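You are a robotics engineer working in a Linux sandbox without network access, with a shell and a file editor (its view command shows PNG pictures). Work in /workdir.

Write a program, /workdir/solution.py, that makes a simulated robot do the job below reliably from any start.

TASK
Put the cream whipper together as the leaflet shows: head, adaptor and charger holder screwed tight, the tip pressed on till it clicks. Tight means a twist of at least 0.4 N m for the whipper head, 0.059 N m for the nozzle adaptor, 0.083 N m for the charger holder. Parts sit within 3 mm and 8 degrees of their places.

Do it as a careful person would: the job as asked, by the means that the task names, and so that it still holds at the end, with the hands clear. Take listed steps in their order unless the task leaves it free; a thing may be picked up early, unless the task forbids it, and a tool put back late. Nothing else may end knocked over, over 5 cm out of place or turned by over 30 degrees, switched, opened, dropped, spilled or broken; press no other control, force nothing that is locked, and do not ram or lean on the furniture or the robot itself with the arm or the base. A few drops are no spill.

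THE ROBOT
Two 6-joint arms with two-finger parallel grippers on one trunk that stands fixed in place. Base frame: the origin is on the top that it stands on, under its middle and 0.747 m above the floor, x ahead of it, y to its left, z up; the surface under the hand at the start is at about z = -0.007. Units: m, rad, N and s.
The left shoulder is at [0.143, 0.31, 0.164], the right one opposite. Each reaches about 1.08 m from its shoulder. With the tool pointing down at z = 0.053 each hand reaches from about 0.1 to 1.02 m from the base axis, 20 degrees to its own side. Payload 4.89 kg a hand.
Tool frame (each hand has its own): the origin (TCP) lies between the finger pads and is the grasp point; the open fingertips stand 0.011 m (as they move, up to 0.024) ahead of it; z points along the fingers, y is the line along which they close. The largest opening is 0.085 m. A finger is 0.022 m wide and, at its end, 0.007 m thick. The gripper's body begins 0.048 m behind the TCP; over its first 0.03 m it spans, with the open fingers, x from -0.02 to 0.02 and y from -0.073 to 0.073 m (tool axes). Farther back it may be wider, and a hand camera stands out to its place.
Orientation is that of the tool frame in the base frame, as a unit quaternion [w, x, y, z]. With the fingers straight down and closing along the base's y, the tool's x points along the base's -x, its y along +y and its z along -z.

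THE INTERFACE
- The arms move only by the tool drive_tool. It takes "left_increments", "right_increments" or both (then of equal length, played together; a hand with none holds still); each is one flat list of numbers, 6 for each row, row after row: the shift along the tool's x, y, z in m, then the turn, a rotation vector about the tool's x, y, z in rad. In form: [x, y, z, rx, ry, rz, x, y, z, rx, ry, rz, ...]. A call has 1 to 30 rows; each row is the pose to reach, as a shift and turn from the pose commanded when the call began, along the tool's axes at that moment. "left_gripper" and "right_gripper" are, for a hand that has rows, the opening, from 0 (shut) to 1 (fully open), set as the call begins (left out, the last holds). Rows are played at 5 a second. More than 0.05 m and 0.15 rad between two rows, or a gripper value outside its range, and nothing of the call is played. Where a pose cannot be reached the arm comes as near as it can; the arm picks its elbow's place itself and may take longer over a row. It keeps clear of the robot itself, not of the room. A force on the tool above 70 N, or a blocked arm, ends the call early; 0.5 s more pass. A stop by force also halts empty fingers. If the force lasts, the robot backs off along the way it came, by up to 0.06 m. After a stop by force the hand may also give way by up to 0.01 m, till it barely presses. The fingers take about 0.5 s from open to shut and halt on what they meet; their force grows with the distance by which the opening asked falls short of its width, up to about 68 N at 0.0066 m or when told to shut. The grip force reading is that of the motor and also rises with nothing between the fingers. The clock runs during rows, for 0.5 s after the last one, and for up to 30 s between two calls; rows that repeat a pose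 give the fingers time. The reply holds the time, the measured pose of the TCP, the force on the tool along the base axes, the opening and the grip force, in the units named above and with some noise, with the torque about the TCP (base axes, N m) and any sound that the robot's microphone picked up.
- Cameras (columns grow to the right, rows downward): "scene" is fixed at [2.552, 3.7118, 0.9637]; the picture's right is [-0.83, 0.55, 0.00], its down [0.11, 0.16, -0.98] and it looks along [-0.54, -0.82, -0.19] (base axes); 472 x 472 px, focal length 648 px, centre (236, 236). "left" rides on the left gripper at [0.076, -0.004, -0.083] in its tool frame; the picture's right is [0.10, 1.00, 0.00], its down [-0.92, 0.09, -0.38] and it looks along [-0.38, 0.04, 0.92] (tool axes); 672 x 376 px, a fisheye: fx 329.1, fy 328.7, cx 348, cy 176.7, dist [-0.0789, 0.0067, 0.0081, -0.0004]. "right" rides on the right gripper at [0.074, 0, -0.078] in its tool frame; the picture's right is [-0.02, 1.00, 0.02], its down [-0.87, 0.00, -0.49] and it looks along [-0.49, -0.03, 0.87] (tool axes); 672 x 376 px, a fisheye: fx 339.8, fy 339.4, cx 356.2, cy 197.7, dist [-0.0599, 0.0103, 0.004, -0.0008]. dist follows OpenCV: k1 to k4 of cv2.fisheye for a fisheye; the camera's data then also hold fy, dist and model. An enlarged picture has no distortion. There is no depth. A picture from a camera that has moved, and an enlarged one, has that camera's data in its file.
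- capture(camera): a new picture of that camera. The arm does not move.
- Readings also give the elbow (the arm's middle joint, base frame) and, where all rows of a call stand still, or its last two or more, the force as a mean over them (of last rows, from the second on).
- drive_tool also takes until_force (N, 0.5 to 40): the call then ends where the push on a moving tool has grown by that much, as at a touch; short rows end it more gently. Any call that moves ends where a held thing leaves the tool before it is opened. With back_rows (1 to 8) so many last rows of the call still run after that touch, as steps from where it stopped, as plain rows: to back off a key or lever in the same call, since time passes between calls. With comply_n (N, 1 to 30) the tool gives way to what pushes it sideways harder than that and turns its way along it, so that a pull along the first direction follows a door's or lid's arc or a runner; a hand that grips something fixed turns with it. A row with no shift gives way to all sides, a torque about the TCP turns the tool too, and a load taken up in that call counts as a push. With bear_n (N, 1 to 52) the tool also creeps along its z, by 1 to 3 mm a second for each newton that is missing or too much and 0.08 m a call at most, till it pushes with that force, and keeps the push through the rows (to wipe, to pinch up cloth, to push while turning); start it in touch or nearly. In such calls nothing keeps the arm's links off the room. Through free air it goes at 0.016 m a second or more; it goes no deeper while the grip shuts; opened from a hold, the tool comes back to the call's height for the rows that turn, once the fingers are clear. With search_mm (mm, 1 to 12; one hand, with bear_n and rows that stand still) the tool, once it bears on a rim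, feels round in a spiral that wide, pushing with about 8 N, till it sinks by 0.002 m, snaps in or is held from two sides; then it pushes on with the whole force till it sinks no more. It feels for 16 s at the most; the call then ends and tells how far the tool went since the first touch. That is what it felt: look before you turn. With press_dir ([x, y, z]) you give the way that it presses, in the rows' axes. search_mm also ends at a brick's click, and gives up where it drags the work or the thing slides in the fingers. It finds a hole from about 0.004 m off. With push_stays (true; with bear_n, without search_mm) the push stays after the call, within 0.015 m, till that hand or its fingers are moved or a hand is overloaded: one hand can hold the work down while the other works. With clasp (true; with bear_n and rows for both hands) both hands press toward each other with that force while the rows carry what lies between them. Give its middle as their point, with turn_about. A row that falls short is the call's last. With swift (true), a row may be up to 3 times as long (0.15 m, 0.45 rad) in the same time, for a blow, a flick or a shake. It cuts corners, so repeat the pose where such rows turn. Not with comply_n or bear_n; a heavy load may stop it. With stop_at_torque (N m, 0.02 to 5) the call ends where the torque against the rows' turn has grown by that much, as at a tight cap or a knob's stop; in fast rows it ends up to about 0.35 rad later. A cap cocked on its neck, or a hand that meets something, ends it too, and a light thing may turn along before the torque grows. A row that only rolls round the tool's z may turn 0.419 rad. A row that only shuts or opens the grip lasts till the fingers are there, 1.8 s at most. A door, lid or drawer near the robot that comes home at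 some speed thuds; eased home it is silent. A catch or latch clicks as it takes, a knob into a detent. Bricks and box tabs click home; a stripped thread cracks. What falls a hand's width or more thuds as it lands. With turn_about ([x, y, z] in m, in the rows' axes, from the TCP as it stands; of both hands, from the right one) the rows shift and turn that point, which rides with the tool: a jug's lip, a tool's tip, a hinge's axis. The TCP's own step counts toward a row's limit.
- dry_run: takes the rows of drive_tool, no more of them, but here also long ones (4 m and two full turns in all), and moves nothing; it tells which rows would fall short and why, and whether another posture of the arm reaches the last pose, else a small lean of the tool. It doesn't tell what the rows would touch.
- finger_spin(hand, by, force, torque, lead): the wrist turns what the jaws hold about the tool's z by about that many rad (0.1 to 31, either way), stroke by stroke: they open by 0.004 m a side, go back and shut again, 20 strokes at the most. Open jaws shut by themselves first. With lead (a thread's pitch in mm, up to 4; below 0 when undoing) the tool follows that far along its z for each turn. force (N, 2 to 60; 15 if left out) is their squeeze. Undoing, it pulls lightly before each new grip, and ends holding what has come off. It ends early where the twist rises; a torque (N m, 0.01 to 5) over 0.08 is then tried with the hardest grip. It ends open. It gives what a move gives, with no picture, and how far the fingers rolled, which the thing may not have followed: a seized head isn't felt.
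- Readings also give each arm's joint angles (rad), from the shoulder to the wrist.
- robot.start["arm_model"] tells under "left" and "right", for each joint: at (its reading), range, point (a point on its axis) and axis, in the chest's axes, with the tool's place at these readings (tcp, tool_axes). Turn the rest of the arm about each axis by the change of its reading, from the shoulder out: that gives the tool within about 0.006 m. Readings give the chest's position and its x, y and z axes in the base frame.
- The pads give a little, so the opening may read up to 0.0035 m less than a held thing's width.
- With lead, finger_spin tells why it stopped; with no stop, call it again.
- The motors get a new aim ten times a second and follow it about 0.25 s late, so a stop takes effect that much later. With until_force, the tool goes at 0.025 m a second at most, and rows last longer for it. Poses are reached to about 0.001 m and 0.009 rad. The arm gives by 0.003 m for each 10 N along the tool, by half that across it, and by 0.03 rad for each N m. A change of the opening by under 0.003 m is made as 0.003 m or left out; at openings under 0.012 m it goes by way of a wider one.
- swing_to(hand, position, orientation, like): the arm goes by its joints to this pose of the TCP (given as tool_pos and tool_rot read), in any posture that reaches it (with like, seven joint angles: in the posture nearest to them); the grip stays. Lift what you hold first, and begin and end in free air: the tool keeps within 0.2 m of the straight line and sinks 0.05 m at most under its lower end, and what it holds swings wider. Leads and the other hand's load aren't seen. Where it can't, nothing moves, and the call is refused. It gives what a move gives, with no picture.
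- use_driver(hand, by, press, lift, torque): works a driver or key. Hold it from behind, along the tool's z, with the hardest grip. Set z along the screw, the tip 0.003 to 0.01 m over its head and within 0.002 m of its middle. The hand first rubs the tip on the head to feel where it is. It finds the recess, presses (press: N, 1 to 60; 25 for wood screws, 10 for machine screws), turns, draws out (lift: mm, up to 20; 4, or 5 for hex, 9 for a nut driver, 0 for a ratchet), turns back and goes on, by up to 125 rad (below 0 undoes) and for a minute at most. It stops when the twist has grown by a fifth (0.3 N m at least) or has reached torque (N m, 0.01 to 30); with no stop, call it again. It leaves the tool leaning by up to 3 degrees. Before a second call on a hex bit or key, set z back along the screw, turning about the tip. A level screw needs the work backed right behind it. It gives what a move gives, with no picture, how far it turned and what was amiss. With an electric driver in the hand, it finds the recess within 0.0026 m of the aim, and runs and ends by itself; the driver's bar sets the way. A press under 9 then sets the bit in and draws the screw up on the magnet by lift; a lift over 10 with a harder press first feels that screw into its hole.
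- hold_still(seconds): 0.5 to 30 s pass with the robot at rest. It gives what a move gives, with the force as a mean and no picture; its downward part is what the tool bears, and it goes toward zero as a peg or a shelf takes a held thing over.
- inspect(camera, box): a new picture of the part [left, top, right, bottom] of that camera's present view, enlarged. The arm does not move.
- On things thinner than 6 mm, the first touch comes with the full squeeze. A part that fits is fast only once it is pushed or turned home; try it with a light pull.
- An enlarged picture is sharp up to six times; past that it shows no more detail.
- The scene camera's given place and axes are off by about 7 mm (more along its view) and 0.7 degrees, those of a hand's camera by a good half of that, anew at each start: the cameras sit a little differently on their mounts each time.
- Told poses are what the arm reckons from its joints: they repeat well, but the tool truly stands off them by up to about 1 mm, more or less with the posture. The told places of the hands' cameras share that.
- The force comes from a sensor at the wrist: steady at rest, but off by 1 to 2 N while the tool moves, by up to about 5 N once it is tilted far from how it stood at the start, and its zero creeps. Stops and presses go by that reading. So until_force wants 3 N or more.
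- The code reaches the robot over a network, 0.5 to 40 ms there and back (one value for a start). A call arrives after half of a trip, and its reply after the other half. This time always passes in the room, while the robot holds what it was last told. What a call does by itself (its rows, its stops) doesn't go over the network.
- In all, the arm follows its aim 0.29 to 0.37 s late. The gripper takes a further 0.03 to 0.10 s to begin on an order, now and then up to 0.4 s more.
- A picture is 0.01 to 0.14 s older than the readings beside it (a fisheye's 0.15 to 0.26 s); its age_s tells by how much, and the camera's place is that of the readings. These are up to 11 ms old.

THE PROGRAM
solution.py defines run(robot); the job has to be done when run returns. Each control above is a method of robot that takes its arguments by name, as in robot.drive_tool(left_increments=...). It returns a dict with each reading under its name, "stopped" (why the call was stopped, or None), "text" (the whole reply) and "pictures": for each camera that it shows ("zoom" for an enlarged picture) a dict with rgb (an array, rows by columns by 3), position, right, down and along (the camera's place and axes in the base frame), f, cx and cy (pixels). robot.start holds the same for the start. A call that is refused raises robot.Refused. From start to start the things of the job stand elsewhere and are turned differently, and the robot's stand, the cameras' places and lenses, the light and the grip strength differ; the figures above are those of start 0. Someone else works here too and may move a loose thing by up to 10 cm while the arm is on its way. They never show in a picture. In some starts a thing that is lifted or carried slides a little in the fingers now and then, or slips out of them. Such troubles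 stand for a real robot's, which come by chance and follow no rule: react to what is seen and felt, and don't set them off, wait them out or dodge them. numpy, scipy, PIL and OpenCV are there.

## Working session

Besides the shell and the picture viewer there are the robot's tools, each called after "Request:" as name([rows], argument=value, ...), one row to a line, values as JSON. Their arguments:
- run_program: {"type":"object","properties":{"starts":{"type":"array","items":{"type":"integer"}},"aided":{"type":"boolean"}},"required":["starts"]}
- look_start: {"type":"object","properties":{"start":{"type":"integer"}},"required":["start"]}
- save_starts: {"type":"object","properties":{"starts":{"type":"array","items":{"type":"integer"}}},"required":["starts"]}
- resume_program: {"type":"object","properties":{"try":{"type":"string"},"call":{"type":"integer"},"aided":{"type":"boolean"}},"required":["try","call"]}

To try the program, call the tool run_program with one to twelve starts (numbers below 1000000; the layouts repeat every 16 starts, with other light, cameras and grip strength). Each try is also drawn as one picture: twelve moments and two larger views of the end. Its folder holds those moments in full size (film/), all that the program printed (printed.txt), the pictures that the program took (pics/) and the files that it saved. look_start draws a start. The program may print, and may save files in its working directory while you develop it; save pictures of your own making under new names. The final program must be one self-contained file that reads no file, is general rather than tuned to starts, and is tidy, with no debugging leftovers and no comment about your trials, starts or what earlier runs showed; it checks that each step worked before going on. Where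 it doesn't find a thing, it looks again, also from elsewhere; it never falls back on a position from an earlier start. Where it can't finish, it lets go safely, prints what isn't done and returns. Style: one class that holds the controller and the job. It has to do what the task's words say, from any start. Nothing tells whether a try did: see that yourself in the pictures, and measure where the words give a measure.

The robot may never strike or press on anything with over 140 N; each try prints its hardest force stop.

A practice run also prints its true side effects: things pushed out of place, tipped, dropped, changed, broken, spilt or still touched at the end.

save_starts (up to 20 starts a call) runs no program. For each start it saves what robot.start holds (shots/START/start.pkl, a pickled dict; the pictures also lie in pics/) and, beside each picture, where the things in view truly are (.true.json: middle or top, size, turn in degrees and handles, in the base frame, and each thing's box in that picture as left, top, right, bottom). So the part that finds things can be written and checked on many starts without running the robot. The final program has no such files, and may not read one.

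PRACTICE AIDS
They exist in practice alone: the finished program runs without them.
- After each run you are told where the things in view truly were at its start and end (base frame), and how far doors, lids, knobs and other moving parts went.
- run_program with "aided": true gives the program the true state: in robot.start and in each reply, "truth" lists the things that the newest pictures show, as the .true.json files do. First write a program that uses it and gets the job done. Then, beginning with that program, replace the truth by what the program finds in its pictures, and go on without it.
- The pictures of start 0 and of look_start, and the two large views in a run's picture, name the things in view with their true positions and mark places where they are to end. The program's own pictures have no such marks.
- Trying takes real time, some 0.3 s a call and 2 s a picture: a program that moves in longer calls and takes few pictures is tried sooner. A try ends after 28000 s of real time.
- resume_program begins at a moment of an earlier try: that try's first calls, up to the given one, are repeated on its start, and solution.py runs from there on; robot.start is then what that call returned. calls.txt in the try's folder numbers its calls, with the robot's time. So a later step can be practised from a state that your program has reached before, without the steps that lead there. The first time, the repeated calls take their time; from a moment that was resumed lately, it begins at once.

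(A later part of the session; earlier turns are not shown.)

```bash
cd /workdir && cat src/00_head.py src/10_robot.py
```

```text
"""Puts a cream whipper together with two arms: one steadies the bottle, the other fits the parts."""
import itertools
from types import SimpleNamespace

import cv2
import numpy as np
from scipy import ndimage
from scipy.sparse.csgraph import dijkstra
from scipy.spatial.distance import cdist
from scipy.spatial.transform import Rotation

MM = 0.001
UP = np.array([0.0, 0.0, 1.0])
HANDS = ("left", "right")
OTHER = {"left": "right", "right": "left"}

# The right arm; the left one is its mirror image.
MIRROR = {"left": np.array([1.0, -1.0, 1.0]), "right": np.ones(3)}
SHOULDER = np.array([0.06, -0.42, 0.164])
UPPER_ARM, FOREARM, WRIST_SIDE, WRIST_LINK, HAND_LENGTH = 0.425, 0.392, 0.134, 0.1, 0.2423
THICKEST = 0.062
JOINT_LOW = np.array([-1.6, -1.5, 0.25, -1.05, 0.3, -2.98])
JOINT_HIGH = np.array([2.3, 1.85, 2.78, 4.65, 2.84, 2.98])
JOINT_WEIGHT = np.array([1, 1, 1, 0.5, 0.5, 0.3])
OPEN = 0.085
JAW_PLAY = 0.012
TIP_GIVE = 0.7 * MM
STAND_OFF = 0.055
RIM_HEIGHT = 0.1
HOLD_HEIGHT, HOLD_SHORT = 0.072, 0.012
MIDDLE = np.array([0.35, 0.0, 0.0])
LOOKOUT = np.array([0.24, -0.15, 0.38])
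PICTURE = np.array([672, 376])
ATTEMPTS = 16
STROKES = 500

# The cells of the maps that are made of the table.
CELL = 0.004
MAP = np.dstack(np.meshgrid(np.arange(-0.5, 0.9, CELL), np.arange(-0.84, 0.84, CELL), [0.0], indexing="ij"))

# Half sections of the round things, upright as they go on the whipper: (radius, height) in mm.
# All sizes share one scale, which is measured.
PROFILES = {
    "bottle": [(0, 0), (28.5, 0), (28.5, 95), (27.6, 101), (22, 107.5), (22, 122), (19.2, 122), (19.2, 20), (0, 20)],
    "gasket": [(14.03, 0), (17.6, 0), (18.3, 6.5), (22, 6.5), (22, 9.4), (14.03, 9.4)],
    "head": [(23, 0), (27.1, 0), (27.1, 23.5), (24.9, 26.5), (0, 26.5), (0, 18), (23, 18)],
    "piston": [(0, 0), (2.9, 0), (3.65, 0.9), (3.65, 10), (5.72, 10), (5.72, 20.7), (4.9, 21.7), (1.85, 21.7),
               (1.85, 19), (0, 19)],
    "adaptor": [(6.9, 0), (8.7, 0), (9.5, 0.9), (9.5, 28.1), (8.7, 29), (4.05, 29), (4.05, 37.2), (3.3, 38), (2, 38),
                (2, 26), (6.9, 26)],
    "charger": [(0, 0), (3.3, 0), (3.95, 0.7), (3.95, 11.3), (6.7, 15), (8.45, 20), (8.45, 51.5), (7.3, 56.2),
                (4, 59.9), (0, 61)],
    "holder": [(9.6, 0), (12.35, 0), (12.35, 64), (11.3, 69.3), (7, 72), (0, 72), (0, 66), (9.6, 62)],
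    "tip": [(5.2, 0), (7.55, 0), (7.55, 13.3), (6.8, 17), (8, 24.7), (7.65, 31), (5.2, 39.6), (3.6, 39.6), (4.2, 1.2)],
    "valve port": [(0, 26), (6.2, 26), (6.2, 37), (5.67, 39.65), (4.8, 39.65), (4.1, 38), (4.1, 28), (0, 28)],
    "gas port": [(0, 26), (9, 26), (9, 35), (8.3, 37.8), (5.9, 37.8), (4.4, 35.8), (4.4, 27), (0, 27)],
    "lever": [(0, 0), (3.8, 0), (3.8, 15.5), (0, 15.5)],
}
PARTS = ("bottle", "gasket", "head", "piston", "adaptor", "charger", "holder", "tip")
PORTS = {"valve port": -16.05, "gas port": 15.05}
LEVER = np.array([(0, 13, 28.5), (0, 28, 29.5), (0, 40.5, 21), (0, 47.3, 5.3)])

# How much of a part's outline must be found for it to count as seen.
LEAST_FIT = {"bottle": 0.2, "gasket": 0.3, "head": 0.2, "piston": 0.17, "adaptor": 0.17, "charger": 0.17,
             "holder": 0.17, "tip": 0.17}

# Heights on a part in mm: the lowest that the fingertips may come, and the band that the pads can hold.
GRIPS = {"bottle": (77, 70, 96), "gasket": (4.3, 3, 9.4), "head": (6, 0, 23.5), "piston": (13, 10, 20.7),
         "adaptor": (13, 1, 28), "charger": (34, 20, 51.5), "holder": (44, 30, 64), "tip": (17, 20, 33)}

# What a part goes on, and in mm from that: its axis' offset, and the heights of its foot where it
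# can first touch, where it rests by itself, and where it is home.
SEATS = {"gasket": ("bottle", 0, 122, 120, 115.5), "head": ("bottle", 0, 125, 119, 110.4),
         "piston": ("head", -16.05, 39.7, 29.6, 29.6), "adaptor": ("head", -16.05, 51.3, 32.5, 26),
         "charger": ("head", 15.05, 37.8, 25.6, 25.6), "holder": ("head", 15.05, 86.6, 34, 26.2),
         "tip": ("head", -16.05, 64, 60, 55)}

# The twist in N m from which a part counts as tight.
TWISTS = {"head": 0.4, "adaptor": 0.059, "holder": 0.083}

# The forces in N with which the other parts are pushed home, one after the other.
PUSHES = {"gasket": (32, 50), "piston": (32, 50), "charger": (10,), "tip": (32, 50, 52)}

# How far from upright, in degrees, a part may be put down on the table, the best first.
TILTS = dict.fromkeys(PARTS, (0, 90)) | {"gasket": (0, 30, 60, 75, 85), "head": (0, 20, 40, 90)}


def unit(v):
    return np.asarray(v, float) / np.linalg.norm(v, axis=-1, keepdims=True)


def heading(angle):
    return np.stack([np.cos(angle), np.sin(angle), np.zeros_like(angle, dtype=float)], -1)


def pose(position, z=UP, x=(1.0, 0.0, 0.0)):
    """Frames at a position with the given z axis and an x axis as near to x as can be."""
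    position, z, x = np.broadcast_arrays(np.asarray(position, float), unit(z), np.asarray(x, float))
    y = unit(np.cross(z, x))
    frames = np.zeros(z.shape[:-1] + (4, 4))
    frames[..., :3, :] = np.stack([np.cross(y, z), y, z, position], -1)
    frames[..., 3, 3] = 1
    return frames


def motion(shift=(0, 0, 0), turn=(0, 0, 0)):
    frame = np.eye(4)
    frame[:3, :3] = Rotation.from_rotvec(turn).as_matrix()
    frame[:3, 3] = shift
    return frame


def step_between(a, b):
    """The shift and turn that lead from frame a to frame b, along the axes of a."""
    change = np.linalg.inv(a) @ b
    return np.concatenate([change[..., :3, 3], Rotation.from_matrix(change[..., :3, :3]).as_rotvec()], -1)


def shifted(frame, shift):
    frame = frame.copy()
    frame[..., :3, 3] += shift
    return frame


def placed(frame, points):
    return np.asarray(points, float) @ frame[:3, :3].T + frame[:3, 3]


def seen_from(frame, points):
    return (np.asarray(points, float) - frame[:3, 3]) @ frame[:3, :3]


def grid(*axes):
    return np.stack(np.meshgrid(*axes, indexing="ij"), -1).reshape(-1, len(axes)).astype(float)


def plan_distance(points, a, b):
    """Seen from above, how far points are from each of the lines from a to b."""
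    offsets, spans = (points - a[:, None])[..., :2], (b - a)[:, None, :2]
    part = np.clip(np.sum(offsets * spans, 2) / (np.sum(spans * spans, 2) + 1e-12), 0, 1)
    return np.linalg.norm(offsets - part[..., None] * spans, axis=2)


def from_shoulder(hand, points):
    """Seen from above, how far points are from an arm's shoulder."""
    return np.linalg.norm((points - SHOULDER * MIRROR[hand])[..., :2], axis=-1)


def beads(a, b, radius):
    """Balls (x, y, z, radius) that fill a rod from a to b."""
    count = int(np.linalg.norm(np.subtract(b, a)) / radius * 1.5) + 2
    return np.column_stack([np.linspace(a, b, count), np.full(count, radius)])


MAST = np.vstack([beads((0, 0, 0), (0, 0, 0.03), 0.057), beads((0, 0, 0.08), (-0.09, 0, 0.1), 0.048),
                  beads((-0.04, 0, 0.1), (-0.13, 0, 0.85), 0.042)])


class WhipperAssembler:
    """The controller and the job."""

    def __init__(self, robot):
        self.robot = robot
        self.reading = dict(robot.start)
        self.held = {hand: None for hand in HANDS}
        self.worker = self.helper = self.hold = self.site = None
        self.parts, self.last_seen = {}, {}
        self.fitted = {"bottle": np.eye(4)}
        self.random = np.random.default_rng(0)
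        self.variety = 0.0
        self.clicked = False
        self.scale = 1.05
        self.table = -0.005
        self.edge_distance = np.zeros(MAP.shape[:2])
        self.walls = []
        self.leaflet = np.zeros((0, 4))
        self.clutter = np.zeros((0, 4))
        self.lens, self.told_mount, self.mount, self.table_tone = {}, {}, {}, {}
        self.sections = {name: self.section(profile) for name, profile in PROFILES.items()}
        for hand in HANDS:
            picture = robot.start["pictures"].get(hand) or self.call("capture", camera=hand)["pictures"][hand]
            self.lens[hand] = {key: picture[key] for key in ("f", "fy", "cx", "cy", "dist") if key in picture}
            camera = pose(picture["position"], picture["along"], picture["right"])
            self.told_mount[hand] = self.mount[hand] = np.linalg.inv(self.tool(hand)) @ camera

    # ------------------------------------------------------------------ readings and plain moves

    def call(self, control, **arguments):
        reply = getattr(self.robot, control)(**arguments)
        self.reading.update(reply)
        self.clicked |= "snap" in reply["text"] or "click" in reply["text"]
        return reply

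    def tool(self, hand):
        turn = Rotation.from_quat(np.roll(self.reading[hand + "_tool_rot"], -1))
        return motion(self.reading[hand + "_tool_pos"], turn.as_rotvec())

    def joints(self, hand):
        return np.delete(self.reading[hand + "_joint angles"], 2)

    def width(self, hand):
        return self.reading[hand + "_grip_width"]

    def twist(self, hand):
        return self.reading[hand + "_ft_torque"][2]

    @staticmethod
    def roll_left(hand, q):
        """How far a wrist can still turn clockwise."""
        return JOINT_HIGH[5] - q[..., 5] * MIRROR[hand][1]

    def drive(self, hand, rows, opening=None, **options):
        options[hand + "_increments"] = np.round(rows, 6).ravel().tolist()
        if opening is not None:
            options[hand + "_gripper"] = float(np.clip(opening / OPEN, 0, 1))
        return self.call("drive_tool", **options)

    def set_jaws(self, hand, opening):
        self.drive(hand, np.zeros((1, 6)), opening)

    def rest(self):
        self.call("hold_still", seconds=0.5)

    def slide(self, hand, goal, speed=0.1, **options):
        """Moves the tool along a straight line."""
        step = step_between(self.tool(hand), goal)
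        count = max(np.linalg.norm(step[:3]) * 5 / speed, np.linalg.norm(step[3:]) / 0.13)
        count = int(np.clip(np.ceil(count), 1, 30))
        return self.drive(hand, np.outer(np.arange(1, count + 1) / count, step), **options)

    def lower(self, hand, distance, speed=0.1, **options):
        return self.slide(hand, shifted(self.tool(hand), -UP * distance), speed, **options)

    def withdraw(self, hand, shift):
        """Moves an empty hand away and tells whether it got there; a call ends where the fingers part from a thing."""
        goal = shifted(self.tool(hand), shift)
        if self.slide(hand, goal)["stopped"]:
            self.slide(hand, goal)
        return np.linalg.norm((goal - self.tool(hand))[:3, 3]) < 5 * MM

    def touch(self, hand, distance, speed=0.012):
        """Lowers the tool until it meets something; tells whether it did."""
        return bool(self.lower(hand, distance, speed, until_force=4)["stopped"])

    def press(self, hand, force, rows=8, **options):
        """Bears straight down."""
        way = (-UP @ self.tool(hand)[:3, :3]).tolist()
        return self.drive(hand, np.zeros((rows, 6)), bear_n=force, press_dir=way, **options)

    def align(self, hand, goal, tolerance=0.35 * MM):
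        """Moves along a straight line and takes out what the arm leaves over sideways."""
        if self.slide(hand, goal)["stopped"] or np.linalg.norm((goal - self.tool(hand))[:3, 3]) > 3 * MM:
            raise RuntimeError(f"the {hand} hand did not get there")
        for _ in range(6):
            tool = self.tool(hand)
            miss = (goal - tool)[:3, 3] * [1, 1, 0]
            if np.linalg.norm(miss) < tolerance:
                break
            self.drive(hand, [np.r_[0.7 * miss @ tool[:3, :3], 0, 0, 0]] * 2)
            tolerance += 0.04 * MM

    def turn(self, hand, centre, angle, sink=0.0, **options):
        """Turns the tool clockwise about the vertical through a point."""
        tool = self.tool(hand)
        down, count = -UP @ tool[:3, :3], int(np.ceil(abs(angle) / 0.1))
        rows = np.outer(np.arange(1, count + 1) / count, np.r_[down * sink, down * angle])
        return self.drive(hand, rows, turn_about=seen_from(tool, centre).tolist(), **options)

    def roll(self, hand, angle, opening=None):
        """Turns the wrist clockwise."""
        count = int(np.ceil(abs(angle) / 0.4))
        return self.drive(hand, np.outer(np.arange(1, count + 1) / count, (0, 0, 0, 0, 0, angle)), opening)

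    def follow(self, hand, route):
        """Plays a finely sampled route of joint angles as rows."""
        frames = self.skeleton(hand, route)[0]
        steps = step_between(frames[:-1], frames[1:])
        effort = np.max([np.linalg.norm(steps[:, :3], axis=1) / 0.04, np.linalg.norm(steps[:, 3:], axis=1) / 0.11,
                         np.abs(np.diff(route, axis=0)).max(1) / 0.15], axis=0)
        effort = np.concatenate([[0], np.cumsum(effort + 1e-9)])
        marks = np.linspace(0, effort[-1], int(np.ceil(effort[-1])) + 1)[1:]
        route = np.column_stack([np.interp(marks, effort, q) for q in route.T])
        route[:, 4] = np.copysign(np.maximum(np.abs(route[:, 4]), 0.025), route[:, 4])
        frames = self.skeleton(hand, route)[0]
        for first in range(0, len(frames), 18):
            chunk = frames[first:first + 18]
            reply = self.drive(hand, step_between(self.tool(hand), chunk))
            if reply["stopped"] or np.linalg.norm(self.tool(hand)[:3, 3] - chunk[-1, :3, 3]) > 0.008:
                raise RuntimeError(f"the {hand} arm did not get through")
        if np.abs(self.joints(hand) - route[-1]).max() > 0.2:
            raise RuntimeError(f"the {hand} arm took another posture")

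    # ------------------------------------------------------------------ the arms' geometry

    @staticmethod
    def skeleton(hand, q):
        """Tool frames and links (start, end, radius that the arms keep clear) for rows of joint angles."""
        q = np.atleast_2d(q)
        ahead, side = heading(q[:, 0]), heading(q[:, 0] + np.pi / 2)

        def leaning(angle):
            return np.sin(angle)[:, None] * ahead + np.cos(angle)[:, None] * UP

        pitch = q[:, 1] + q[:, 2] - q[:, 3]
        shoulder = np.tile(SHOULDER, (len(q), 1))
        elbow = shoulder + UPPER_ARM * leaning(q[:, 1])
        wrist = elbow + FOREARM * leaning(q[:, 1] + q[:, 2])
        link = leaning(pitch + np.pi / 2)
        knuckle = wrist + WRIST_SIDE * side
        centre = knuckle + WRIST_LINK * link
        z = np.sin(q[:, 4:5]) * leaning(pitch + np.pi) + np.cos(q[:, 4:5]) * side
        x = -link * np.cos(q[:, 5:]) - np.cross(z, link) * np.sin(q[:, 5:])
        links = [(shoulder - 0.13 * UP, shoulder, 0.1),
                 (shoulder + 0.04 * side, shoulder + 0.15 * side, 0.088),
                 (shoulder + 0.15 * side, elbow + 0.15 * side, 0.076),
                 (elbow + 0.02 * side, elbow + 0.16 * side, 0.095),
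                 (elbow + 0.007 * side, wrist + 0.007 * side, 0.058),
                 (wrist - 0.005 * side, wrist + 0.08 * side, 0.064),
                 (knuckle - 0.022 * link, centre, 0.042),
                 (centre - 0.022 * z, centre + 0.12 * z, 0.042)]
        mirror = MIRROR[hand]
        frames = pose((centre + HAND_LENGTH * z) * mirror, z * mirror, x * mirror)
< truncated lines 323-332 >
...ignore"):
            base = np.arctan2(centre[:, 1], centre[:, 0]) - np.arcsin(WRIST_SIDE / radius)
            ahead, side = heading(base), heading(base + np.pi / 2)
            pitch = np.arctan2(-flip * np.sum(z * ahead, 1), -flip * z[:, 2])
            link = np.cos(pitch)[:, None] * ahead - np.sin(pitch)[:, None] * UP
            wrist = centre - WRIST_LINK * link
            out, up = np.sum(wrist * ahead, 1), wrist[:, 2]
            elbow = np.arccos((out ** 2 + up ** 2 - UPPER_ARM ** 2 - FOREARM ** 2) / (2 * UPPER_ARM * FOREARM))
            lift = np.arctan2(out, up) - np.arctan2(FOREARM * np.sin(elbow), UPPER_ARM + FOREARM * np.cos(elbow))
            roll = np.arctan2(-np.sum(x * np.cross(z, link), 1), -np.sum(x * link, 1))
            q = np.column_stack([base, lift, elbow, lift + elbow - pitch, np.arccos(np.sum(z * side, 1)), roll])
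            q[~(np.all((q >= JOINT_LOW) & (q <= JOINT_HIGH), 1) & (radius > 0.17))] = np.nan
        q[:, 4] *= flip
        return q

    @staticmethod
    def fingertip(opening):
        """How far the fingertips stand ahead of the tool's origin."""
        return np.sqrt(0.0572 ** 2 - (opening / 2 - 0.0055) ** 2) - 0.0323

    def hand_boxes(self, hand, opening, closed=None):
        """The hand as boxes (low corner, high corner), with the fingers anywhere from opening to closed."""
        opening = min(opening, OPEN)
        closed = opening if closed is None else closed
        inner, outer = closed / 2, opening / 2
        near, far = self.fingertip(opening), self.fingertip(closed)
        finger = np.array([[(-0.011, inner, near - 0.038), (0.011, outer + 0.0075, far)],
                           [(-0.008, inner, near - 0.038), (0.008, outer + 0.014, far - 0.004)],
                           [(-0.0135, inner, near - 0.055), (0.0135, outer + 0.031, far - 0.041)],
                           [(-0.0195, inner + 0.003, near - 0.065), (0.0195, outer + 0.016, far - 0.038)]])
        twin = np.sort(finger * [1, -1, 1], axis=1)
        camera = placed(self.mount[hand], (0, 0, -0.016))
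        body = [[(-0.02, -0.074, -0.1), (0.02, 0.074, -0.048)],
                [(-0.038, -0.044, -0.13), (0.038, 0.044, -0.1)],
                [(-0.056, -0.018, -0.124), (-0.03, 0.018, -0.085)],
                [camera - 0.018, camera + 0.018]]
        return np.concatenate([finger, twin, body])

    def arm_balls(self, hand, q=None, opening=None):
        frames, links = self.skeleton(hand, self.joints(hand) if q is None else q)
        balls = [beads(a[0], b[0], radius + 0.008) for a, b, radius in links]
        for low, high in self.hand_boxes(hand, self.width(hand) if opening is None else opening):
            radius = min(0.012, np.min(high - low) / 2)
            axes = [np.linspace(a + radius, b - radius, int((b - a) / 0.02) + 1) for a, b in zip(low, high)]
            points = placed(frames[0], grid(*axes))
            balls.append(np.column_stack([points, np.full(len(points), radius + 0.004)]))
        return np.vstack(balls)

    def profile(self, name):
        return np.array(PROFILES[name]) * MM * self.scale

    def radius(self, name):
        return self.profile(name)[:, 0].max()

    def length(self, name):
        return self.profile(name)[:, 1].max()

    def middle(self, name, frame):
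        return placed(frame, UP * self.length(name) / 2)

    def part_balls(self, name, frame):
        radius, length = self.radius(name), self.length(name)
        if radius < 0.018:
            balls = beads(UP * radius * 0.5, UP * (length - radius * 0.6), radius * 1.05)
        else:
            small = min(length / 2, 0.01)
            heights = np.linspace(small, length - small, int(length / 0.012) + 1)
            radii = np.where(heights > 0.108 * self.scale, self.radius("gasket"), radius) - small
            ring = heading(np.arange(14) * np.pi / 7)
            balls = np.array([(*(r * way + h * UP), small * 1.1) for r, h in zip(radii, heights) for way in ring])
        if name == "head":
            extras = [beads(a, b, 5) for a, b in zip(LEVER, LEVER[1:])]
            extras += [(PORTS["valve port"], 0, 33, 7), (PORTS["gas port"], 0, 30, 9.5)]
            balls = np.vstack([balls, np.vstack(extras) * MM * self.scale])
        return np.column_stack([placed(frame, balls[:, :3]), balls[:, 3]])

    def surroundings(self, without=()):
        """Balls that fill all that stands on the table, but for the robot and the named parts."""
        carried = [grip.name for grip in self.held.values() if grip and grip.carried]
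        balls = [self.leaflet, self.clutter]
        balls += [self.part_balls(name, frame) for name, frame in self.parts.items()
                  if name not in without and name not in carried]
        return np.vstack(balls)

    def obstacles(self, hand, without=()):
        return np.vstack([self.surroundings(without), self.arm_balls(OTHER[hand])])

    def floor(self, points):
        """The height of the table, or of an arm's foot plate, under points."""
        on_plate = (np.abs(points[..., 0] - SHOULDER[0]) < 0.093) & (np.abs(np.abs(points[..., 1]) + SHOULDER[1]) < 0.093)
        return self.table + 0.012 * on_plate

    def clearance(self, hand, q, balls, opening=None, closed=None, load=None, table_slack=0.0):
        """The room that is left round an arm for each row of joint angles, up to 0.05 m; below 0 it touches."""
        q = np.atleast_2d(q)
        result = np.full(len(q), -1.0)
        valid = ~np.isnan(q[:, 0])
        if not valid.any():
            return result
        frames, links = self.skeleton(hand, q[valid])
        boxes = self.hand_boxes(hand, self.width(hand) if opening is None else opening, closed)
        balls = np.vstack([MAST, balls])
        centres, radii = balls[:, :3], balls[:, 3]
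        squares = np.sum(centres ** 2, 1)

        def to_base(points):
            return np.einsum("nij,kj->nki", frames[:, :3, :3], points) + frames[:, None, :3, 3]

        def squared_distance(a):
            return np.maximum(squares - 2 * a @ centres.T + np.sum(a * a, 1)[:, None], 0)

        corners = np.vstack([grid(*box.T) for box in boxes])
        slack, corners = table_slack * (corners[:, 2] > 0), to_base(corners)
        gaps = [np.full(len(frames), 0.05), (corners[..., 2] - self.floor(corners) + slack).min(1)]
        gaps += [distance - (corners @ normal).max(1) for normal, distance in self.walls]
        for a, b, radius in links[1:]:
            span = np.linalg.norm(b[0] - a[0])
            along = (b - a) @ centres.T / span - np.sum(a * (b - a), 1)[:, None] / span
            nearest = np.clip(along, 0, span)
            distance = np.sqrt(np.maximum(squared_distance(a) - nearest * (2 * along - nearest), 0))
            distance[:, :len(MAST)] += max(radius - THICKEST, 0)
            gaps.append((distance - radii).min(1) - radius - 0.006)
            gaps.append(np.minimum(a[:, 2], b[:, 2]) - radius - self.table - 0.015)
            gaps += [d - np.maximum(a @ normal, b @ normal) - min(radius, THICKEST) for normal, d in self.walls]
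        outer = np.concatenate([corners] + [np.stack([a, (a + b) / 2, b], 1) for a, b, _ in links[5:]], 1)
        padding = np.r_[np.full(corners.shape[1], 0.004), np.full(9, 0.045)]
        for index, (a, b, radius) in enumerate(links[:5]):
            count = corners.shape[1] if index == 4 else len(padding)
            offset, span = outer[:, :count] - a[:, None], (b - a)[:, None]
            part = np.clip(np.sum(offset * span, 2) / np.sum(span * span, 2), 0, 1)
            gaps.append((np.linalg.norm(offset - part[..., None] * span, axis=2) - padding[:count]).min(1) - radius)
        gap = np.min(gaps, 0)
        rows, near = np.nonzero(squared_distance(to_base([(0.02, 0, -0.06)])[:, 0]) < (radii + 0.15) ** 2)
        local = np.einsum("nji,nj->ni", frames[rows, :3, :3], centres[near] - frames[rows, :3, 3])
        for low, high in boxes:
            np.minimum.at(gap, rows, np.linalg.norm(local - np.clip(local, low, high), axis=1) - radii[near])
        if load is not None:
            for point, radius in zip(to_base(load[:, :3]).transpose(1, 0, 2), load[:, 3]):
                gap = np.minimum(gap, (np.sqrt(squared_distance(point)) - radii).min(1) - radius)
                gap = np.minimum(gap, point[:, 2] - radius - self.floor(point) + table_slack)
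        result[valid] = gap
        return result

    def load(self, hand):
        grip = self.held[hand]
        return self.part_balls(grip.name, grip.frame) if grip else None

    # ------------------------------------------------------------------ routes

    @staticmethod
    def joint_line(a, b):
        return np.linspace(a, b, int(np.max(np.abs(b - a) * JOINT_WEIGHT) / 0.025) + 2)

    def straight_line(self, hand, q, shift):
        steps = np.linspace(0, 1, int(np.linalg.norm(shift) / 0.012) + 2)[1:, None] * shift
        frames = shifted(np.tile(self.skeleton(hand, q)[0], (len(steps), 1, 1)), steps)
        return np.vstack([q, self.solve(hand, frames, np.sign(q[4]))])

    @staticmethod
    def trackable(q):
        """Whether the arm keeps to a route of joint angles when it is given the tool's poses."""
        lift, elbow, wrist, bend = q.T[1:5]
        out = UPPER_ARM * np.sin(lift) + FOREARM * np.sin(lift + elbow) + WRIST_LINK * np.cos(lift + elbow - wrist)
        change = np.abs(q[-1] - q[0])
        return out.min() >= min(0.09, out[0]) and (np.abs(bend).min() > 0.15 or change[4] > 0.4 * change.max())

    def waypoints(self, a, b, count):
        """Postures scattered round the way from a to b, some near it and some far off."""
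        spread = np.linspace(0.3, 2, count)[:, None] * [0.5, 0.4, 0.5, 0.3, 0.4, 0.6]
        offsets = self.random.normal(size=(count, 6)) * spread
        offsets[:, 3] += offsets[:, 1] + offsets[:, 2]
        q = a + (b - a) * np.clip(self.random.uniform(-0.3, 1.3, (count, 6)), 0, 1) + offsets
        unflipped = np.where(np.arange(6) == 4, np.abs(q), q)
        return q[np.all((unflipped > JOINT_LOW) & (unflipped < JOINT_HIGH), 1)]

    def shortest_way(self, starts, goals, between, passable):
        """The indices of a start and a goal, and the shortest passable route from one to the other; or None."""
        nodes = np.vstack([starts, goals, between])
        costs = np.linalg.norm((nodes[:, None] - nodes) * JOINT_WEIGHT, axis=2) + 0.2
        first, ends = np.arange(len(starts)), np.arange(len(goals)) + len(starts)
        costs[first] += costs[0, first, None]
        costs[:, ends] += costs[ends[0], ends]
        for _ in range(600):
            totals, previous, _ = dijkstra(costs, indices=first, min_only=True, return_predecessors=True)
            path = [ends[np.argmin(totals[ends])]]
            if np.isinf(totals[path[0]]):
                break
            while previous[path[0]] >= 0:
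                path.insert(0, previous[path[0]])
            lines = {(a, b): self.joint_line(nodes[a], nodes[b]) for a, b in zip(path, path[1:])}
            blocked = [edge for edge, line in lines.items() if not passable(line)]
            if not blocked:
                return path[0], path[-1] - len(starts), np.vstack(list(lines.values()))
            costs[tuple(np.transpose(blocked))] = np.inf
        return None

    def plan(self, hand, start, goal, balls, low=False):
        """A free route between two postures: up, across and down; None if there is none."""
        load = self.load(hand)
        heights = self.skeleton(hand, [start, goal])[0][:, 2, 3]
        room = self.clearance(hand, [start, goal], balls, load=load)
        if room[1] < 0:
            return None

        def legs(end):
            lowest = heights.min() if low else max(heights.min(), self.table + 0.17)
            found = {}
            for rise in lowest - heights[end] + np.array([0, 0.05, 0.1, 0.16, 0.24, 0.34]):
                line = self.straight_line(hand, (start, goal)[end], UP * max(rise, 0))
                free = self.clearance(hand, line, balls, load=load) >= min(room[end], wanted / 2) - MM
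                count = max(np.argmin(np.append(free, False)), 1)
                found.setdefault(count, line[:count])
            return list(found.values())

        def passable(line):
            if not self.trackable(line) or self.clearance(hand, line[::5], balls, load=load).min() < min(room[0], 0) - MM:
                return False
            gap = self.clearance(hand, line, balls, load=load)
            ramp = np.arange(len(gap)) * 0.0005 - 0.002
            return np.all(gap >= np.minimum(wanted, np.minimum(gap[0] + ramp, gap[-1] + ramp[::-1])))

        stages = [(0.04, 30)] * (self.variety > 0) + [(0.02, 0)] + [(0.008, 0)] * low + [(0.02, 150), (0.008, 300)]
        for wanted, count in stages:
            ups, downs = legs(0), legs(1)
            between = self.waypoints(ups[-1][-1], downs[-1][-1], count)
            between = between[self.clearance(hand, between, balls, load=load) > wanted]
            way = self.shortest_way([up[-1] for up in ups], [down[-1] for down in downs], between, passable)
            if way:
                return np.vstack([ups[way[0]], way[2], downs[way[1]][::-1]])
        return None

    def travel(self, hand, goal, low=False):
        """Takes the arm to a tool frame or to joint angles; False if no free route leads there."""
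        goal = self.solve(hand, goal)[0] if np.ndim(goal) == 2 else goal
        route = None if np.isnan(goal[0]) else self.plan(hand, self.joints(hand), goal, self.obstacles(hand), low)
        if route is not None:
            self.follow(hand, route)
        return route is not None

    def go(self, hand, goal, low=False):
        if not self.travel(hand, goal, low):
            raise RuntimeError(f"the {hand} arm found no free way")

    def parking(self, hand, point=MIDDLE):
        """A posture with the arm drawn up and turned away from a point where the other one works."""
        postures = np.array([(base, -0.2, 0.95, 0.75, np.pi / 2, 0.0) for base in np.linspace(-1.5, 1.2, 10)])
        column = beads(np.r_[point[:2], 0], np.r_[point[:2], 0.4], 0.15)
        merit = (10 * np.minimum(self.clearance(hand, postures, self.surroundings(), OPEN), 0.03)
                 + self.clearance(hand, postures, column, OPEN) - 0.02 * np.abs(postures[:, 0] + 0.3))
        return postures[np.argmax(merit)]

    def park(self, hand, point=MIDDLE):
        """Takes an idle arm out of the way, after the other one if that bars its way."""
        posture, other = self.parking(hand, point), OTHER[hand]
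        if self.held[hand] or np.abs(self.joints(hand) - posture).max() < 0.03 or self.travel(hand, posture):
            return
        if not self.held[other] and self.travel(other, self.parking(other)):
            self.travel(hand, posture)

    def standing_by(self, hand, point=MIDDLE):
        """Balls that fill an arm as it stands while the other one works at a point."""
        return self.arm_balls(hand, None if self.held[hand] else self.parking(hand, point))
```

```bash
cd /workdir && cat src/20_vision.py
```

```text
    # ------------------------------------------------------------------ pictures

    def make_view(self, hand, picture):
        """A picture with its true camera pose and its colours relative to the table's."""
        tool = pose(picture["position"], picture["along"], picture["right"]) @ np.linalg.inv(self.told_mount[hand])
        rgb = picture["rgb"][..., :3].astype(np.float32)
        wide = "dist" in picture
        smooth = cv2.GaussianBlur(rgb, (0, 0), 0.7 if wide else 1.1)
        mix = np.array([[1, 0, 1 / 3], [-1, -1, 1 / 3], [0, 1, 1 / 3]], np.float32)
        view = SimpleNamespace(hand=hand, wide=wide, lens=picture, tool=tool, camera=tool @ self.mount[hand],
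                               opening=self.width(hand), colour=smooth @ mix * np.float32([1.2, 1.2, 1]),
                               tone=np.log(smooth + 12) @ mix, size=np.array(rgb.shape[1::-1]))
        if (hand, wide) in self.table_tone:
            self.balance(view)
        if wide:
            view.clear = ~self.robot_cover(view)
        return view

    def balance(self, view):
        """Takes the table's tone out of a view; wide and enlarged pictures each have their own cast."""
        view.tone -= self.table_tone[view.hand, view.wide]
        tone = view.tone[::6, ::6].reshape(-1, 3)
        bare = tone[np.all(np.abs(tone) < [0.06, 0.06, 0.6], 1)]
        if len(bare) > 0.15 * len(tone):
            view.tone -= np.median(bare, 0)

    def look(self, hand):
        return self.make_view(hand, self.call("capture", camera=hand)["pictures"][hand])

    def zoom(self, hand, point, radius):
        """An enlarged picture of a ball round the point."""
        camera = self.tool(hand) @ self.mount[hand]
        middle = self.project(SimpleNamespace(camera=camera, lens=self.lens[hand]), point)
        half = max(self.lens[hand]["f"] * radius / np.linalg.norm(point - camera[:3, 3]), 45)
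        middle = np.clip(middle, 20, PICTURE - 20)
        box = np.clip([middle - half, middle + half], 0, PICTURE).astype(int).ravel().tolist()
        return self.make_view(hand, self.call("inspect", camera=hand, box=box)["pictures"]["zoom"])

    @staticmethod
    def project(view, points):
        lens, local = view.lens, seen_from(view.camera, points)
        if "dist" in lens:
            across = np.hypot(local[..., 0], local[..., 1]) + 1e-12
            angle = np.minimum(np.arctan2(across, local[..., 2]), 1.6)
            gain = angle * np.polyval([*lens["dist"][::-1], 1], angle ** 2) / across
        else:
            gain = 1 / np.maximum(local[..., 2], 1e-3)
        focal = [lens["f"], lens.get("fy", lens["f"])]
        return local[..., :2] * gain[..., None] * focal + [lens["cx"] - 0.5, lens["cy"] - 0.5]

    @staticmethod
    def sample(image, pixels, outside=None):
        """The image's values at an array of pixel positions."""
        flat = pixels.reshape(-1, 2).astype(np.float32)
        sheet = np.resize(flat, (len(flat) // 1024 + 1, 1024, 2))
        border = cv2.BORDER_REPLICATE if outside is None else cv2.BORDER_CONSTANT
        values = cv2.remap(image, sheet, None, cv2.INTER_LINEAR, borderMode=border, borderValue=(outside or 0,) * 4)
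        return values.reshape((-1,) + image.shape[2:])[:len(flat)].reshape(pixels.shape[:-1] + image.shape[2:])

    @staticmethod
    def likeness(name, tone):
        """From 0 to 1, how well a tone suits a part."""
        red, blue, light = np.moveaxis(tone, -1, 0)
        margins = {
            "gasket": lambda: [(blue - 0.2) / 0.15, (blue + 0.8 * red - 0.03) / 0.1, (-red - 0.06) / 0.1],
            "piston": lambda: [(red - 0.33) / 0.2, (red + blue - 0.12) / 0.2],
            "adaptor": lambda: [(-blue - 0.25) / 0.25, (-blue - red - 0.05) / 0.2],
            "charger": lambda: [(blue - red - 0.17) / 0.16, (-red - 0.08) / 0.1, (0.08 - 0.8 * red - blue) / 0.1],
            "holder": lambda: [(-light - 0.5) / 0.3, (red + 0.02) / 0.08, (0.3 - np.hypot(red - 0.1, blue)) / 0.1],
            "tip": lambda: [(red - 0.055) / 0.06, (light + 0.1) / 0.25, (0.25 - np.hypot(red - 0.1, blue)) / 0.1],
            "lever": lambda: [(-light - 0.5) / 0.3, (0.3 - np.hypot(red - 0.1, blue)) / 0.1],
        }
        return np.clip(0.5 + np.min(margins[name](), 0), 0, 1) if name in margins else None

    def behind_fingers(self, view, points):
        eye, ends = self.mount[view.hand][:3, 3], seen_from(view.tool, points)
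        boxes = self.hand_boxes(view.hand, view.opening)[:9] + np.array([[-1], [1]]) * 0.4 * MM
        reach = (boxes[:, :, None] - eye) / (ends - eye + 1e-12)
        enter, leave = reach.min(1).max(2), reach.max(1).min(2)
        return np.any((enter < leave) & (enter < 1), 0)

    # ------------------------------------------------------------------ outlines and their fit

    @staticmethod
    def section(profile):
        """A profile's inside as a picture with five pixels to the mm."""
        image = np.zeros((700, 200), np.uint8)
        cv2.fillPoly(image, [np.round((np.array(profile) + [0, 2]) * 5).astype(np.int32)], 1)
        return cv2.erode(image, np.ones((3, 3))).astype(bool)

    @staticmethod
    def contour(profile, eye, spacing):
        """Rows of point, tangent, outward direction and rim flag for the edges of a round thing."""
        corner = np.array(profile, float)
        side = np.roll(corner, -1, 0) - corner
        normal = unit(side)[:, ::-1] * [1, -1]
        distance, bearing = np.hypot(eye[0], eye[1]) + 1e-9, np.arctan2(eye[1], eye[0])
        rows = []
        for i, (radius, height) in enumerate(corner):
            before, after = normal[i - 1], normal[i]
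            if radius > 0:
                angle = np.linspace(0, 2 * np.pi, max(int(2 * np.pi * radius / spacing), 12), endpoint=False)
                faces = [n[0] * (distance * np.cos(angle) - radius) + n[1] * (eye[2] - height) for n in (before, after)]
                convex = before[0] * after[1] > before[1] * after[0]
                rim = (faces[0] * faces[1] < 0) & convex
                crease = (np.minimum(*faces) > 0) & (before @ after < 0.8) & convex
                way, mean = heading(angle + bearing), before + after
                rows.append(np.column_stack([way * radius + UP * height, np.cross(UP, way),
                                             way * mean[0] + UP * mean[1], rim])[rim | crease])
            cosine = (after[0] * radius + after[1] * (height - eye[2])) / (after[0] * distance + 1e-12)
            if after[0] > 0 and abs(cosine) < 1:
                count = max(int(np.linalg.norm(side[i]) / spacing), 1)
                line = corner[i] + (np.arange(count)[:, None] + 0.5) / count * side[i]
                for sign in (-1, 1):
                    plane = np.array([heading(bearing + sign * np.arccos(cosine)), UP])
                    rest = np.r_[unit(side[i]) @ plane, after @ plane, 1]
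                    rows.append(np.column_stack([line @ plane, np.tile(rest, (count, 1))]))
        return np.vstack(rows)

    def solids(self, name):
        """The round things that make up a part and what is fitted on it, each with its frame in mm."""
        found = [(name, np.eye(4))]
        if name == "head":
            found += [(port, motion((x, 0, 0))) for port, x in PORTS.items()]
            found += [("lever", pose(a, b - a)) for a, b in zip(LEVER, LEVER[1:])]
        for part, (base, *_) in SEATS.items():
            if base == name and part in self.fitted:
                found.append((part, motion(seen_from(self.fitted[name], self.fitted[part][:3, 3]) / MM / self.scale)))
        return found

    def outline(self, solids, view, frame):
        """The edges of solids that a view can see: points, tangents, outward directions, and whose rim each is."""
        inverse = np.linalg.inv(frame)
        eye = placed(inverse, view.camera[:3, 3])
        rows, owners = [], []
        for name, local in solids:
            spacing = 0.6 + max(radius for radius, _ in PROFILES[name]) / 16
            edge = self.contour(PROFILES[name], seen_from(local, eye), spacing)
            if name == "lever":
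                edge = edge[edge[:, 5] > 0.9]
            if name == "bottle":
                edge = edge[(edge[:, 2] > 120) | (np.arange(len(edge)) % 3 == 0)]
            turn = local[:3, :3].T
            rows.append(np.hstack([placed(local, edge[:, :3]), edge[:, 3:6] @ turn, edge[:, 6:9] @ turn]))
            owners.append(np.where(edge[:, 9] > 0, name, ""))
        rows, owners = np.vstack(rows), np.concatenate(owners)
        rays = rows[:, None, :3] + np.geomspace(0.8, 90, 44)[:, None] * unit(eye - rows[:, None, :3])
        points = placed(frame, rows[:, :3])
        hidden = self.behind_fingers(view, points)
        for name, local in solids:
            x, y, z = np.moveaxis(seen_from(local, rays), -1, 0)
            cell = np.clip(z * 5 + 10.5, 0, 699).astype(int), np.minimum(np.hypot(x, y) * 5 + 0.5, 199).astype(int)
            hidden |= self.sections[name][cell].any(1)
        turn = frame[:3, :3].T
        return points[~hidden], rows[~hidden, 3:6] @ turn, rows[~hidden, 6:9] @ turn, owners[~hidden]

    def edge_candidates(self, view, pixels, normals, owners, reach):
        """Along each normal, the offsets and strengths of the three best edges."""
        offsets = np.arange(-reach - 4, reach + 5)
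        line = pixels[:, None] + offsets[:, None] * normals[:, None]
        along = normals[:, None, ::-1] * [1, -1]
        strips = [self.sample(view.colour, line + along * k) for k in (-2, 0, 2)]
        slope = np.linalg.norm(np.gradient(np.mean(strips, 0), axis=1), axis=2)
        askew = np.linalg.norm(strips[2] - strips[0], axis=2) / 4
        strength = np.maximum(slope - 1.2 * askew - 0.4, 0)
        strength = (strength / (strength + 2.5))[:, 4:-4]
        for name in set(owners):
            mine = owners == name
            like = self.likeness(name, self.sample(view.tone, line[mine]))
            if like is not None:
                strength[mine] *= 0.3 + 0.7 * like[:, :-8] * (1 - like[:, 8:])
        low, middle, high = slope[:, 3:-5], slope[:, 4:-4], slope[:, 5:-3]
        strength[(middle < low) | (middle <= high)] = 0
        exact = offsets[4:-4] + np.clip((high - low) / np.maximum(4 * middle - 2 * low - 2 * high, 1e-6), -0.5, 0.5)
        best = np.argsort(-strength, axis=1)[:, :3]
        return np.take_along_axis(exact, best, 1), np.take_along_axis(strength, best, 1)

    @staticmethod
    def consensus(slopes, offsets, strengths, state, tolerance, draws):
        """The change of a pose's parameters that brings most outline points onto edges."""
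        count, size = slopes.shape
        changes = np.zeros((1, size))

        def agreement(trials):
            miss = offsets - (trials @ slopes.T)[..., None]
            return strengths / (1 + (miss / tolerance) ** 2 / 2) ** 2

        def score(trials):
            return agreement(trials).max(2).mean(1) - 0.004 * np.sum((state + trials) ** 2, 1)

        def least_squares(weights, rows, targets):
            weighted = (rows * weights[..., None]).transpose(0, 2, 1)
            right = weighted @ targets[..., None] - tolerance ** 2 * state[:, None]
            return np.linalg.solve(weighted @ rows + tolerance ** 2 * np.eye(size), right)[..., 0]

        if draws:
            chance = strengths.ravel().astype(float) ** 3 + 1e-9
            drawn = np.random.default_rng(0).choice(3 * count, (draws, max(size - 1, 2)), p=chance / chance.sum())
            trials = least_squares(np.ones(drawn.shape), slopes[drawn // 3], offsets.ravel()[drawn])
            changes = np.vstack([changes, trials[np.argsort(-score(trials))[:24]]])
        for _ in range(8):
            match = agreement(changes)
            changes = least_squares(match.max(2), slopes[None], offsets[np.arange(count), match.argmax(2)])
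        best = changes[np.argmax(score(changes))]
        return best, agreement(best[None]).max(2).mean()

    def fit(self, views, outline, frame, pivot, spread):
        """Moves a frame until the outline lies on the views' edges.

        The spread tells how unsure the frame is: three shifts and three turns along the pivot's
        axes, then its scale. Gives the frame and, from 0 to 1, how much of the outline was found.
        """
        basis = np.diag(spread)[np.asarray(spread) > 0]
        state, quality = np.zeros(len(basis)), 0.0

        def moved(values):
            change = values @ basis
            return pivot @ motion(change[:3], change[3:6]) @ np.diag([1 + change[6]] * 3 + [1]) @ np.linalg.inv(pivot)

        for sigmas, draws in ((2.5, 700), (1.0, 400), (0.3, 200), (0, 0)):
            here = moved(state)
            nudges = [moved(state + 0.01 * axis) @ np.linalg.inv(here) for axis in np.eye(len(basis))]
            lines = []
            for view in views:
                points, tangents, outwards, owners = outline(view, here @ frame)
                pixels = self.project(view, points)
                normals = unit(self.project(view, points + 0.01 * tangents) - pixels + 1e-12)[:, ::-1] * [1, -1]
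                normals *= np.sign(np.sum((self.project(view, points + 0.01 * outwards) - pixels) * normals, 1))[:, None]
                slopes = np.column_stack([np.sum((self.project(view, placed(nudge, points)) - pixels) * normals, 1)
                                          for nudge in nudges]) * 100
                inside = np.all((pixels > 3) & (pixels < view.size - 4), 1)
                if inside.sum() >= 8:
                    lines.append((view, pixels[inside], normals[inside], owners[inside], slopes[inside]))
            if not lines:
                return frame, 0.0
            slopes = np.vstack([line[4] for line in lines])
            reach = int(np.clip(sigmas * np.percentile(np.linalg.norm(slopes, axis=1), 70), 4, 110))
            offsets, strengths = map(np.vstack, zip(*(self.edge_candidates(*line[:4], reach) for line in lines)))
            change, quality = self.consensus(slopes, offsets, strengths, state, max(1.5, reach / 14), draws)
            state += change
        return moved(state) @ frame, quality

    def fit_part(self, views, name, frame, pivot, spread, squash=1.0):
        """Fits a part's outline: its frame, how much of the outline was found, and its scale."""
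        solids = self.solids(name)
        sized = frame @ np.diag([*(np.array([1, squash, 1]) * MM * self.scale), 1])
        sized, quality = self.fit(views, lambda view, at: self.outline(solids, view, at), sized, pivot, spread)
        return pose(sized[:3, 3], sized[:3, 2], sized[:3, 0]), quality, np.linalg.norm(sized[:3, 2]) / MM

    def pad_outline(self, view, frame):
        """The edges of the finger pads, in the form that outline gives; the frame is the tool's, in mm."""
        inner, tip = view.opening / 2 / MM + 0.15, self.fingertip(view.opening) / MM
        outer, seam, base = inner + 6.6, inner + 1.58, tip - 37.5
        edges = [((11, outer, base + 2), (11, outer, tip - 5), (0, 1, 0), ""),
                 ((11, seam, base + 2), (11, seam, tip - 5), (0, 1, 0), ""),
                 ((11, seam, base), (11, outer, base), (0, 0, -1), ""),
                 ((-6, inner, tip), (6, inner, tip), (0, -1, 1), "lever"),
                 ((-11, inner, base + 2), (-11, inner, tip - 5), (-1, -1, 0), "lever"),
                 ((-11, inner + 0.3, base), (-11, inner + 2, base), (-1, 0, -1), "")]
        rows, owners = [], []
        for (start, end, outward, owner), sign in itertools.product(edges, (-1, 1)):
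            start, end, outward = np.array([start, end, outward]) * [1, sign, 1]
            for point in np.linspace(start, end, 14):
                rows.append([placed(frame, point), frame[:3, :3] @ unit(end - start), frame[:3, :3] @ outward])
                owners.append(owner)
        return (*np.array(rows).transpose(1, 0, 2), np.array(owners))

    def fit_mount(self, views):
        """Where a camera truly sits on its hand, from pictures of the finger pads, and how well they were seen."""
        tool = views[0].tool
        sized = tool @ np.diag([MM, MM, MM, 1])
        for spread in ([4 * MM] * 3 + [0.008] * 3 + [0], [1 * MM] * 3 + [0.006] * 3 + [0]):
            sized, quality = self.fit(views, self.pad_outline, sized, tool, spread)
        return np.linalg.inv(pose(sized[:3, 3], sized[:3, 2], sized[:3, 0])) @ views[0].camera, quality
```

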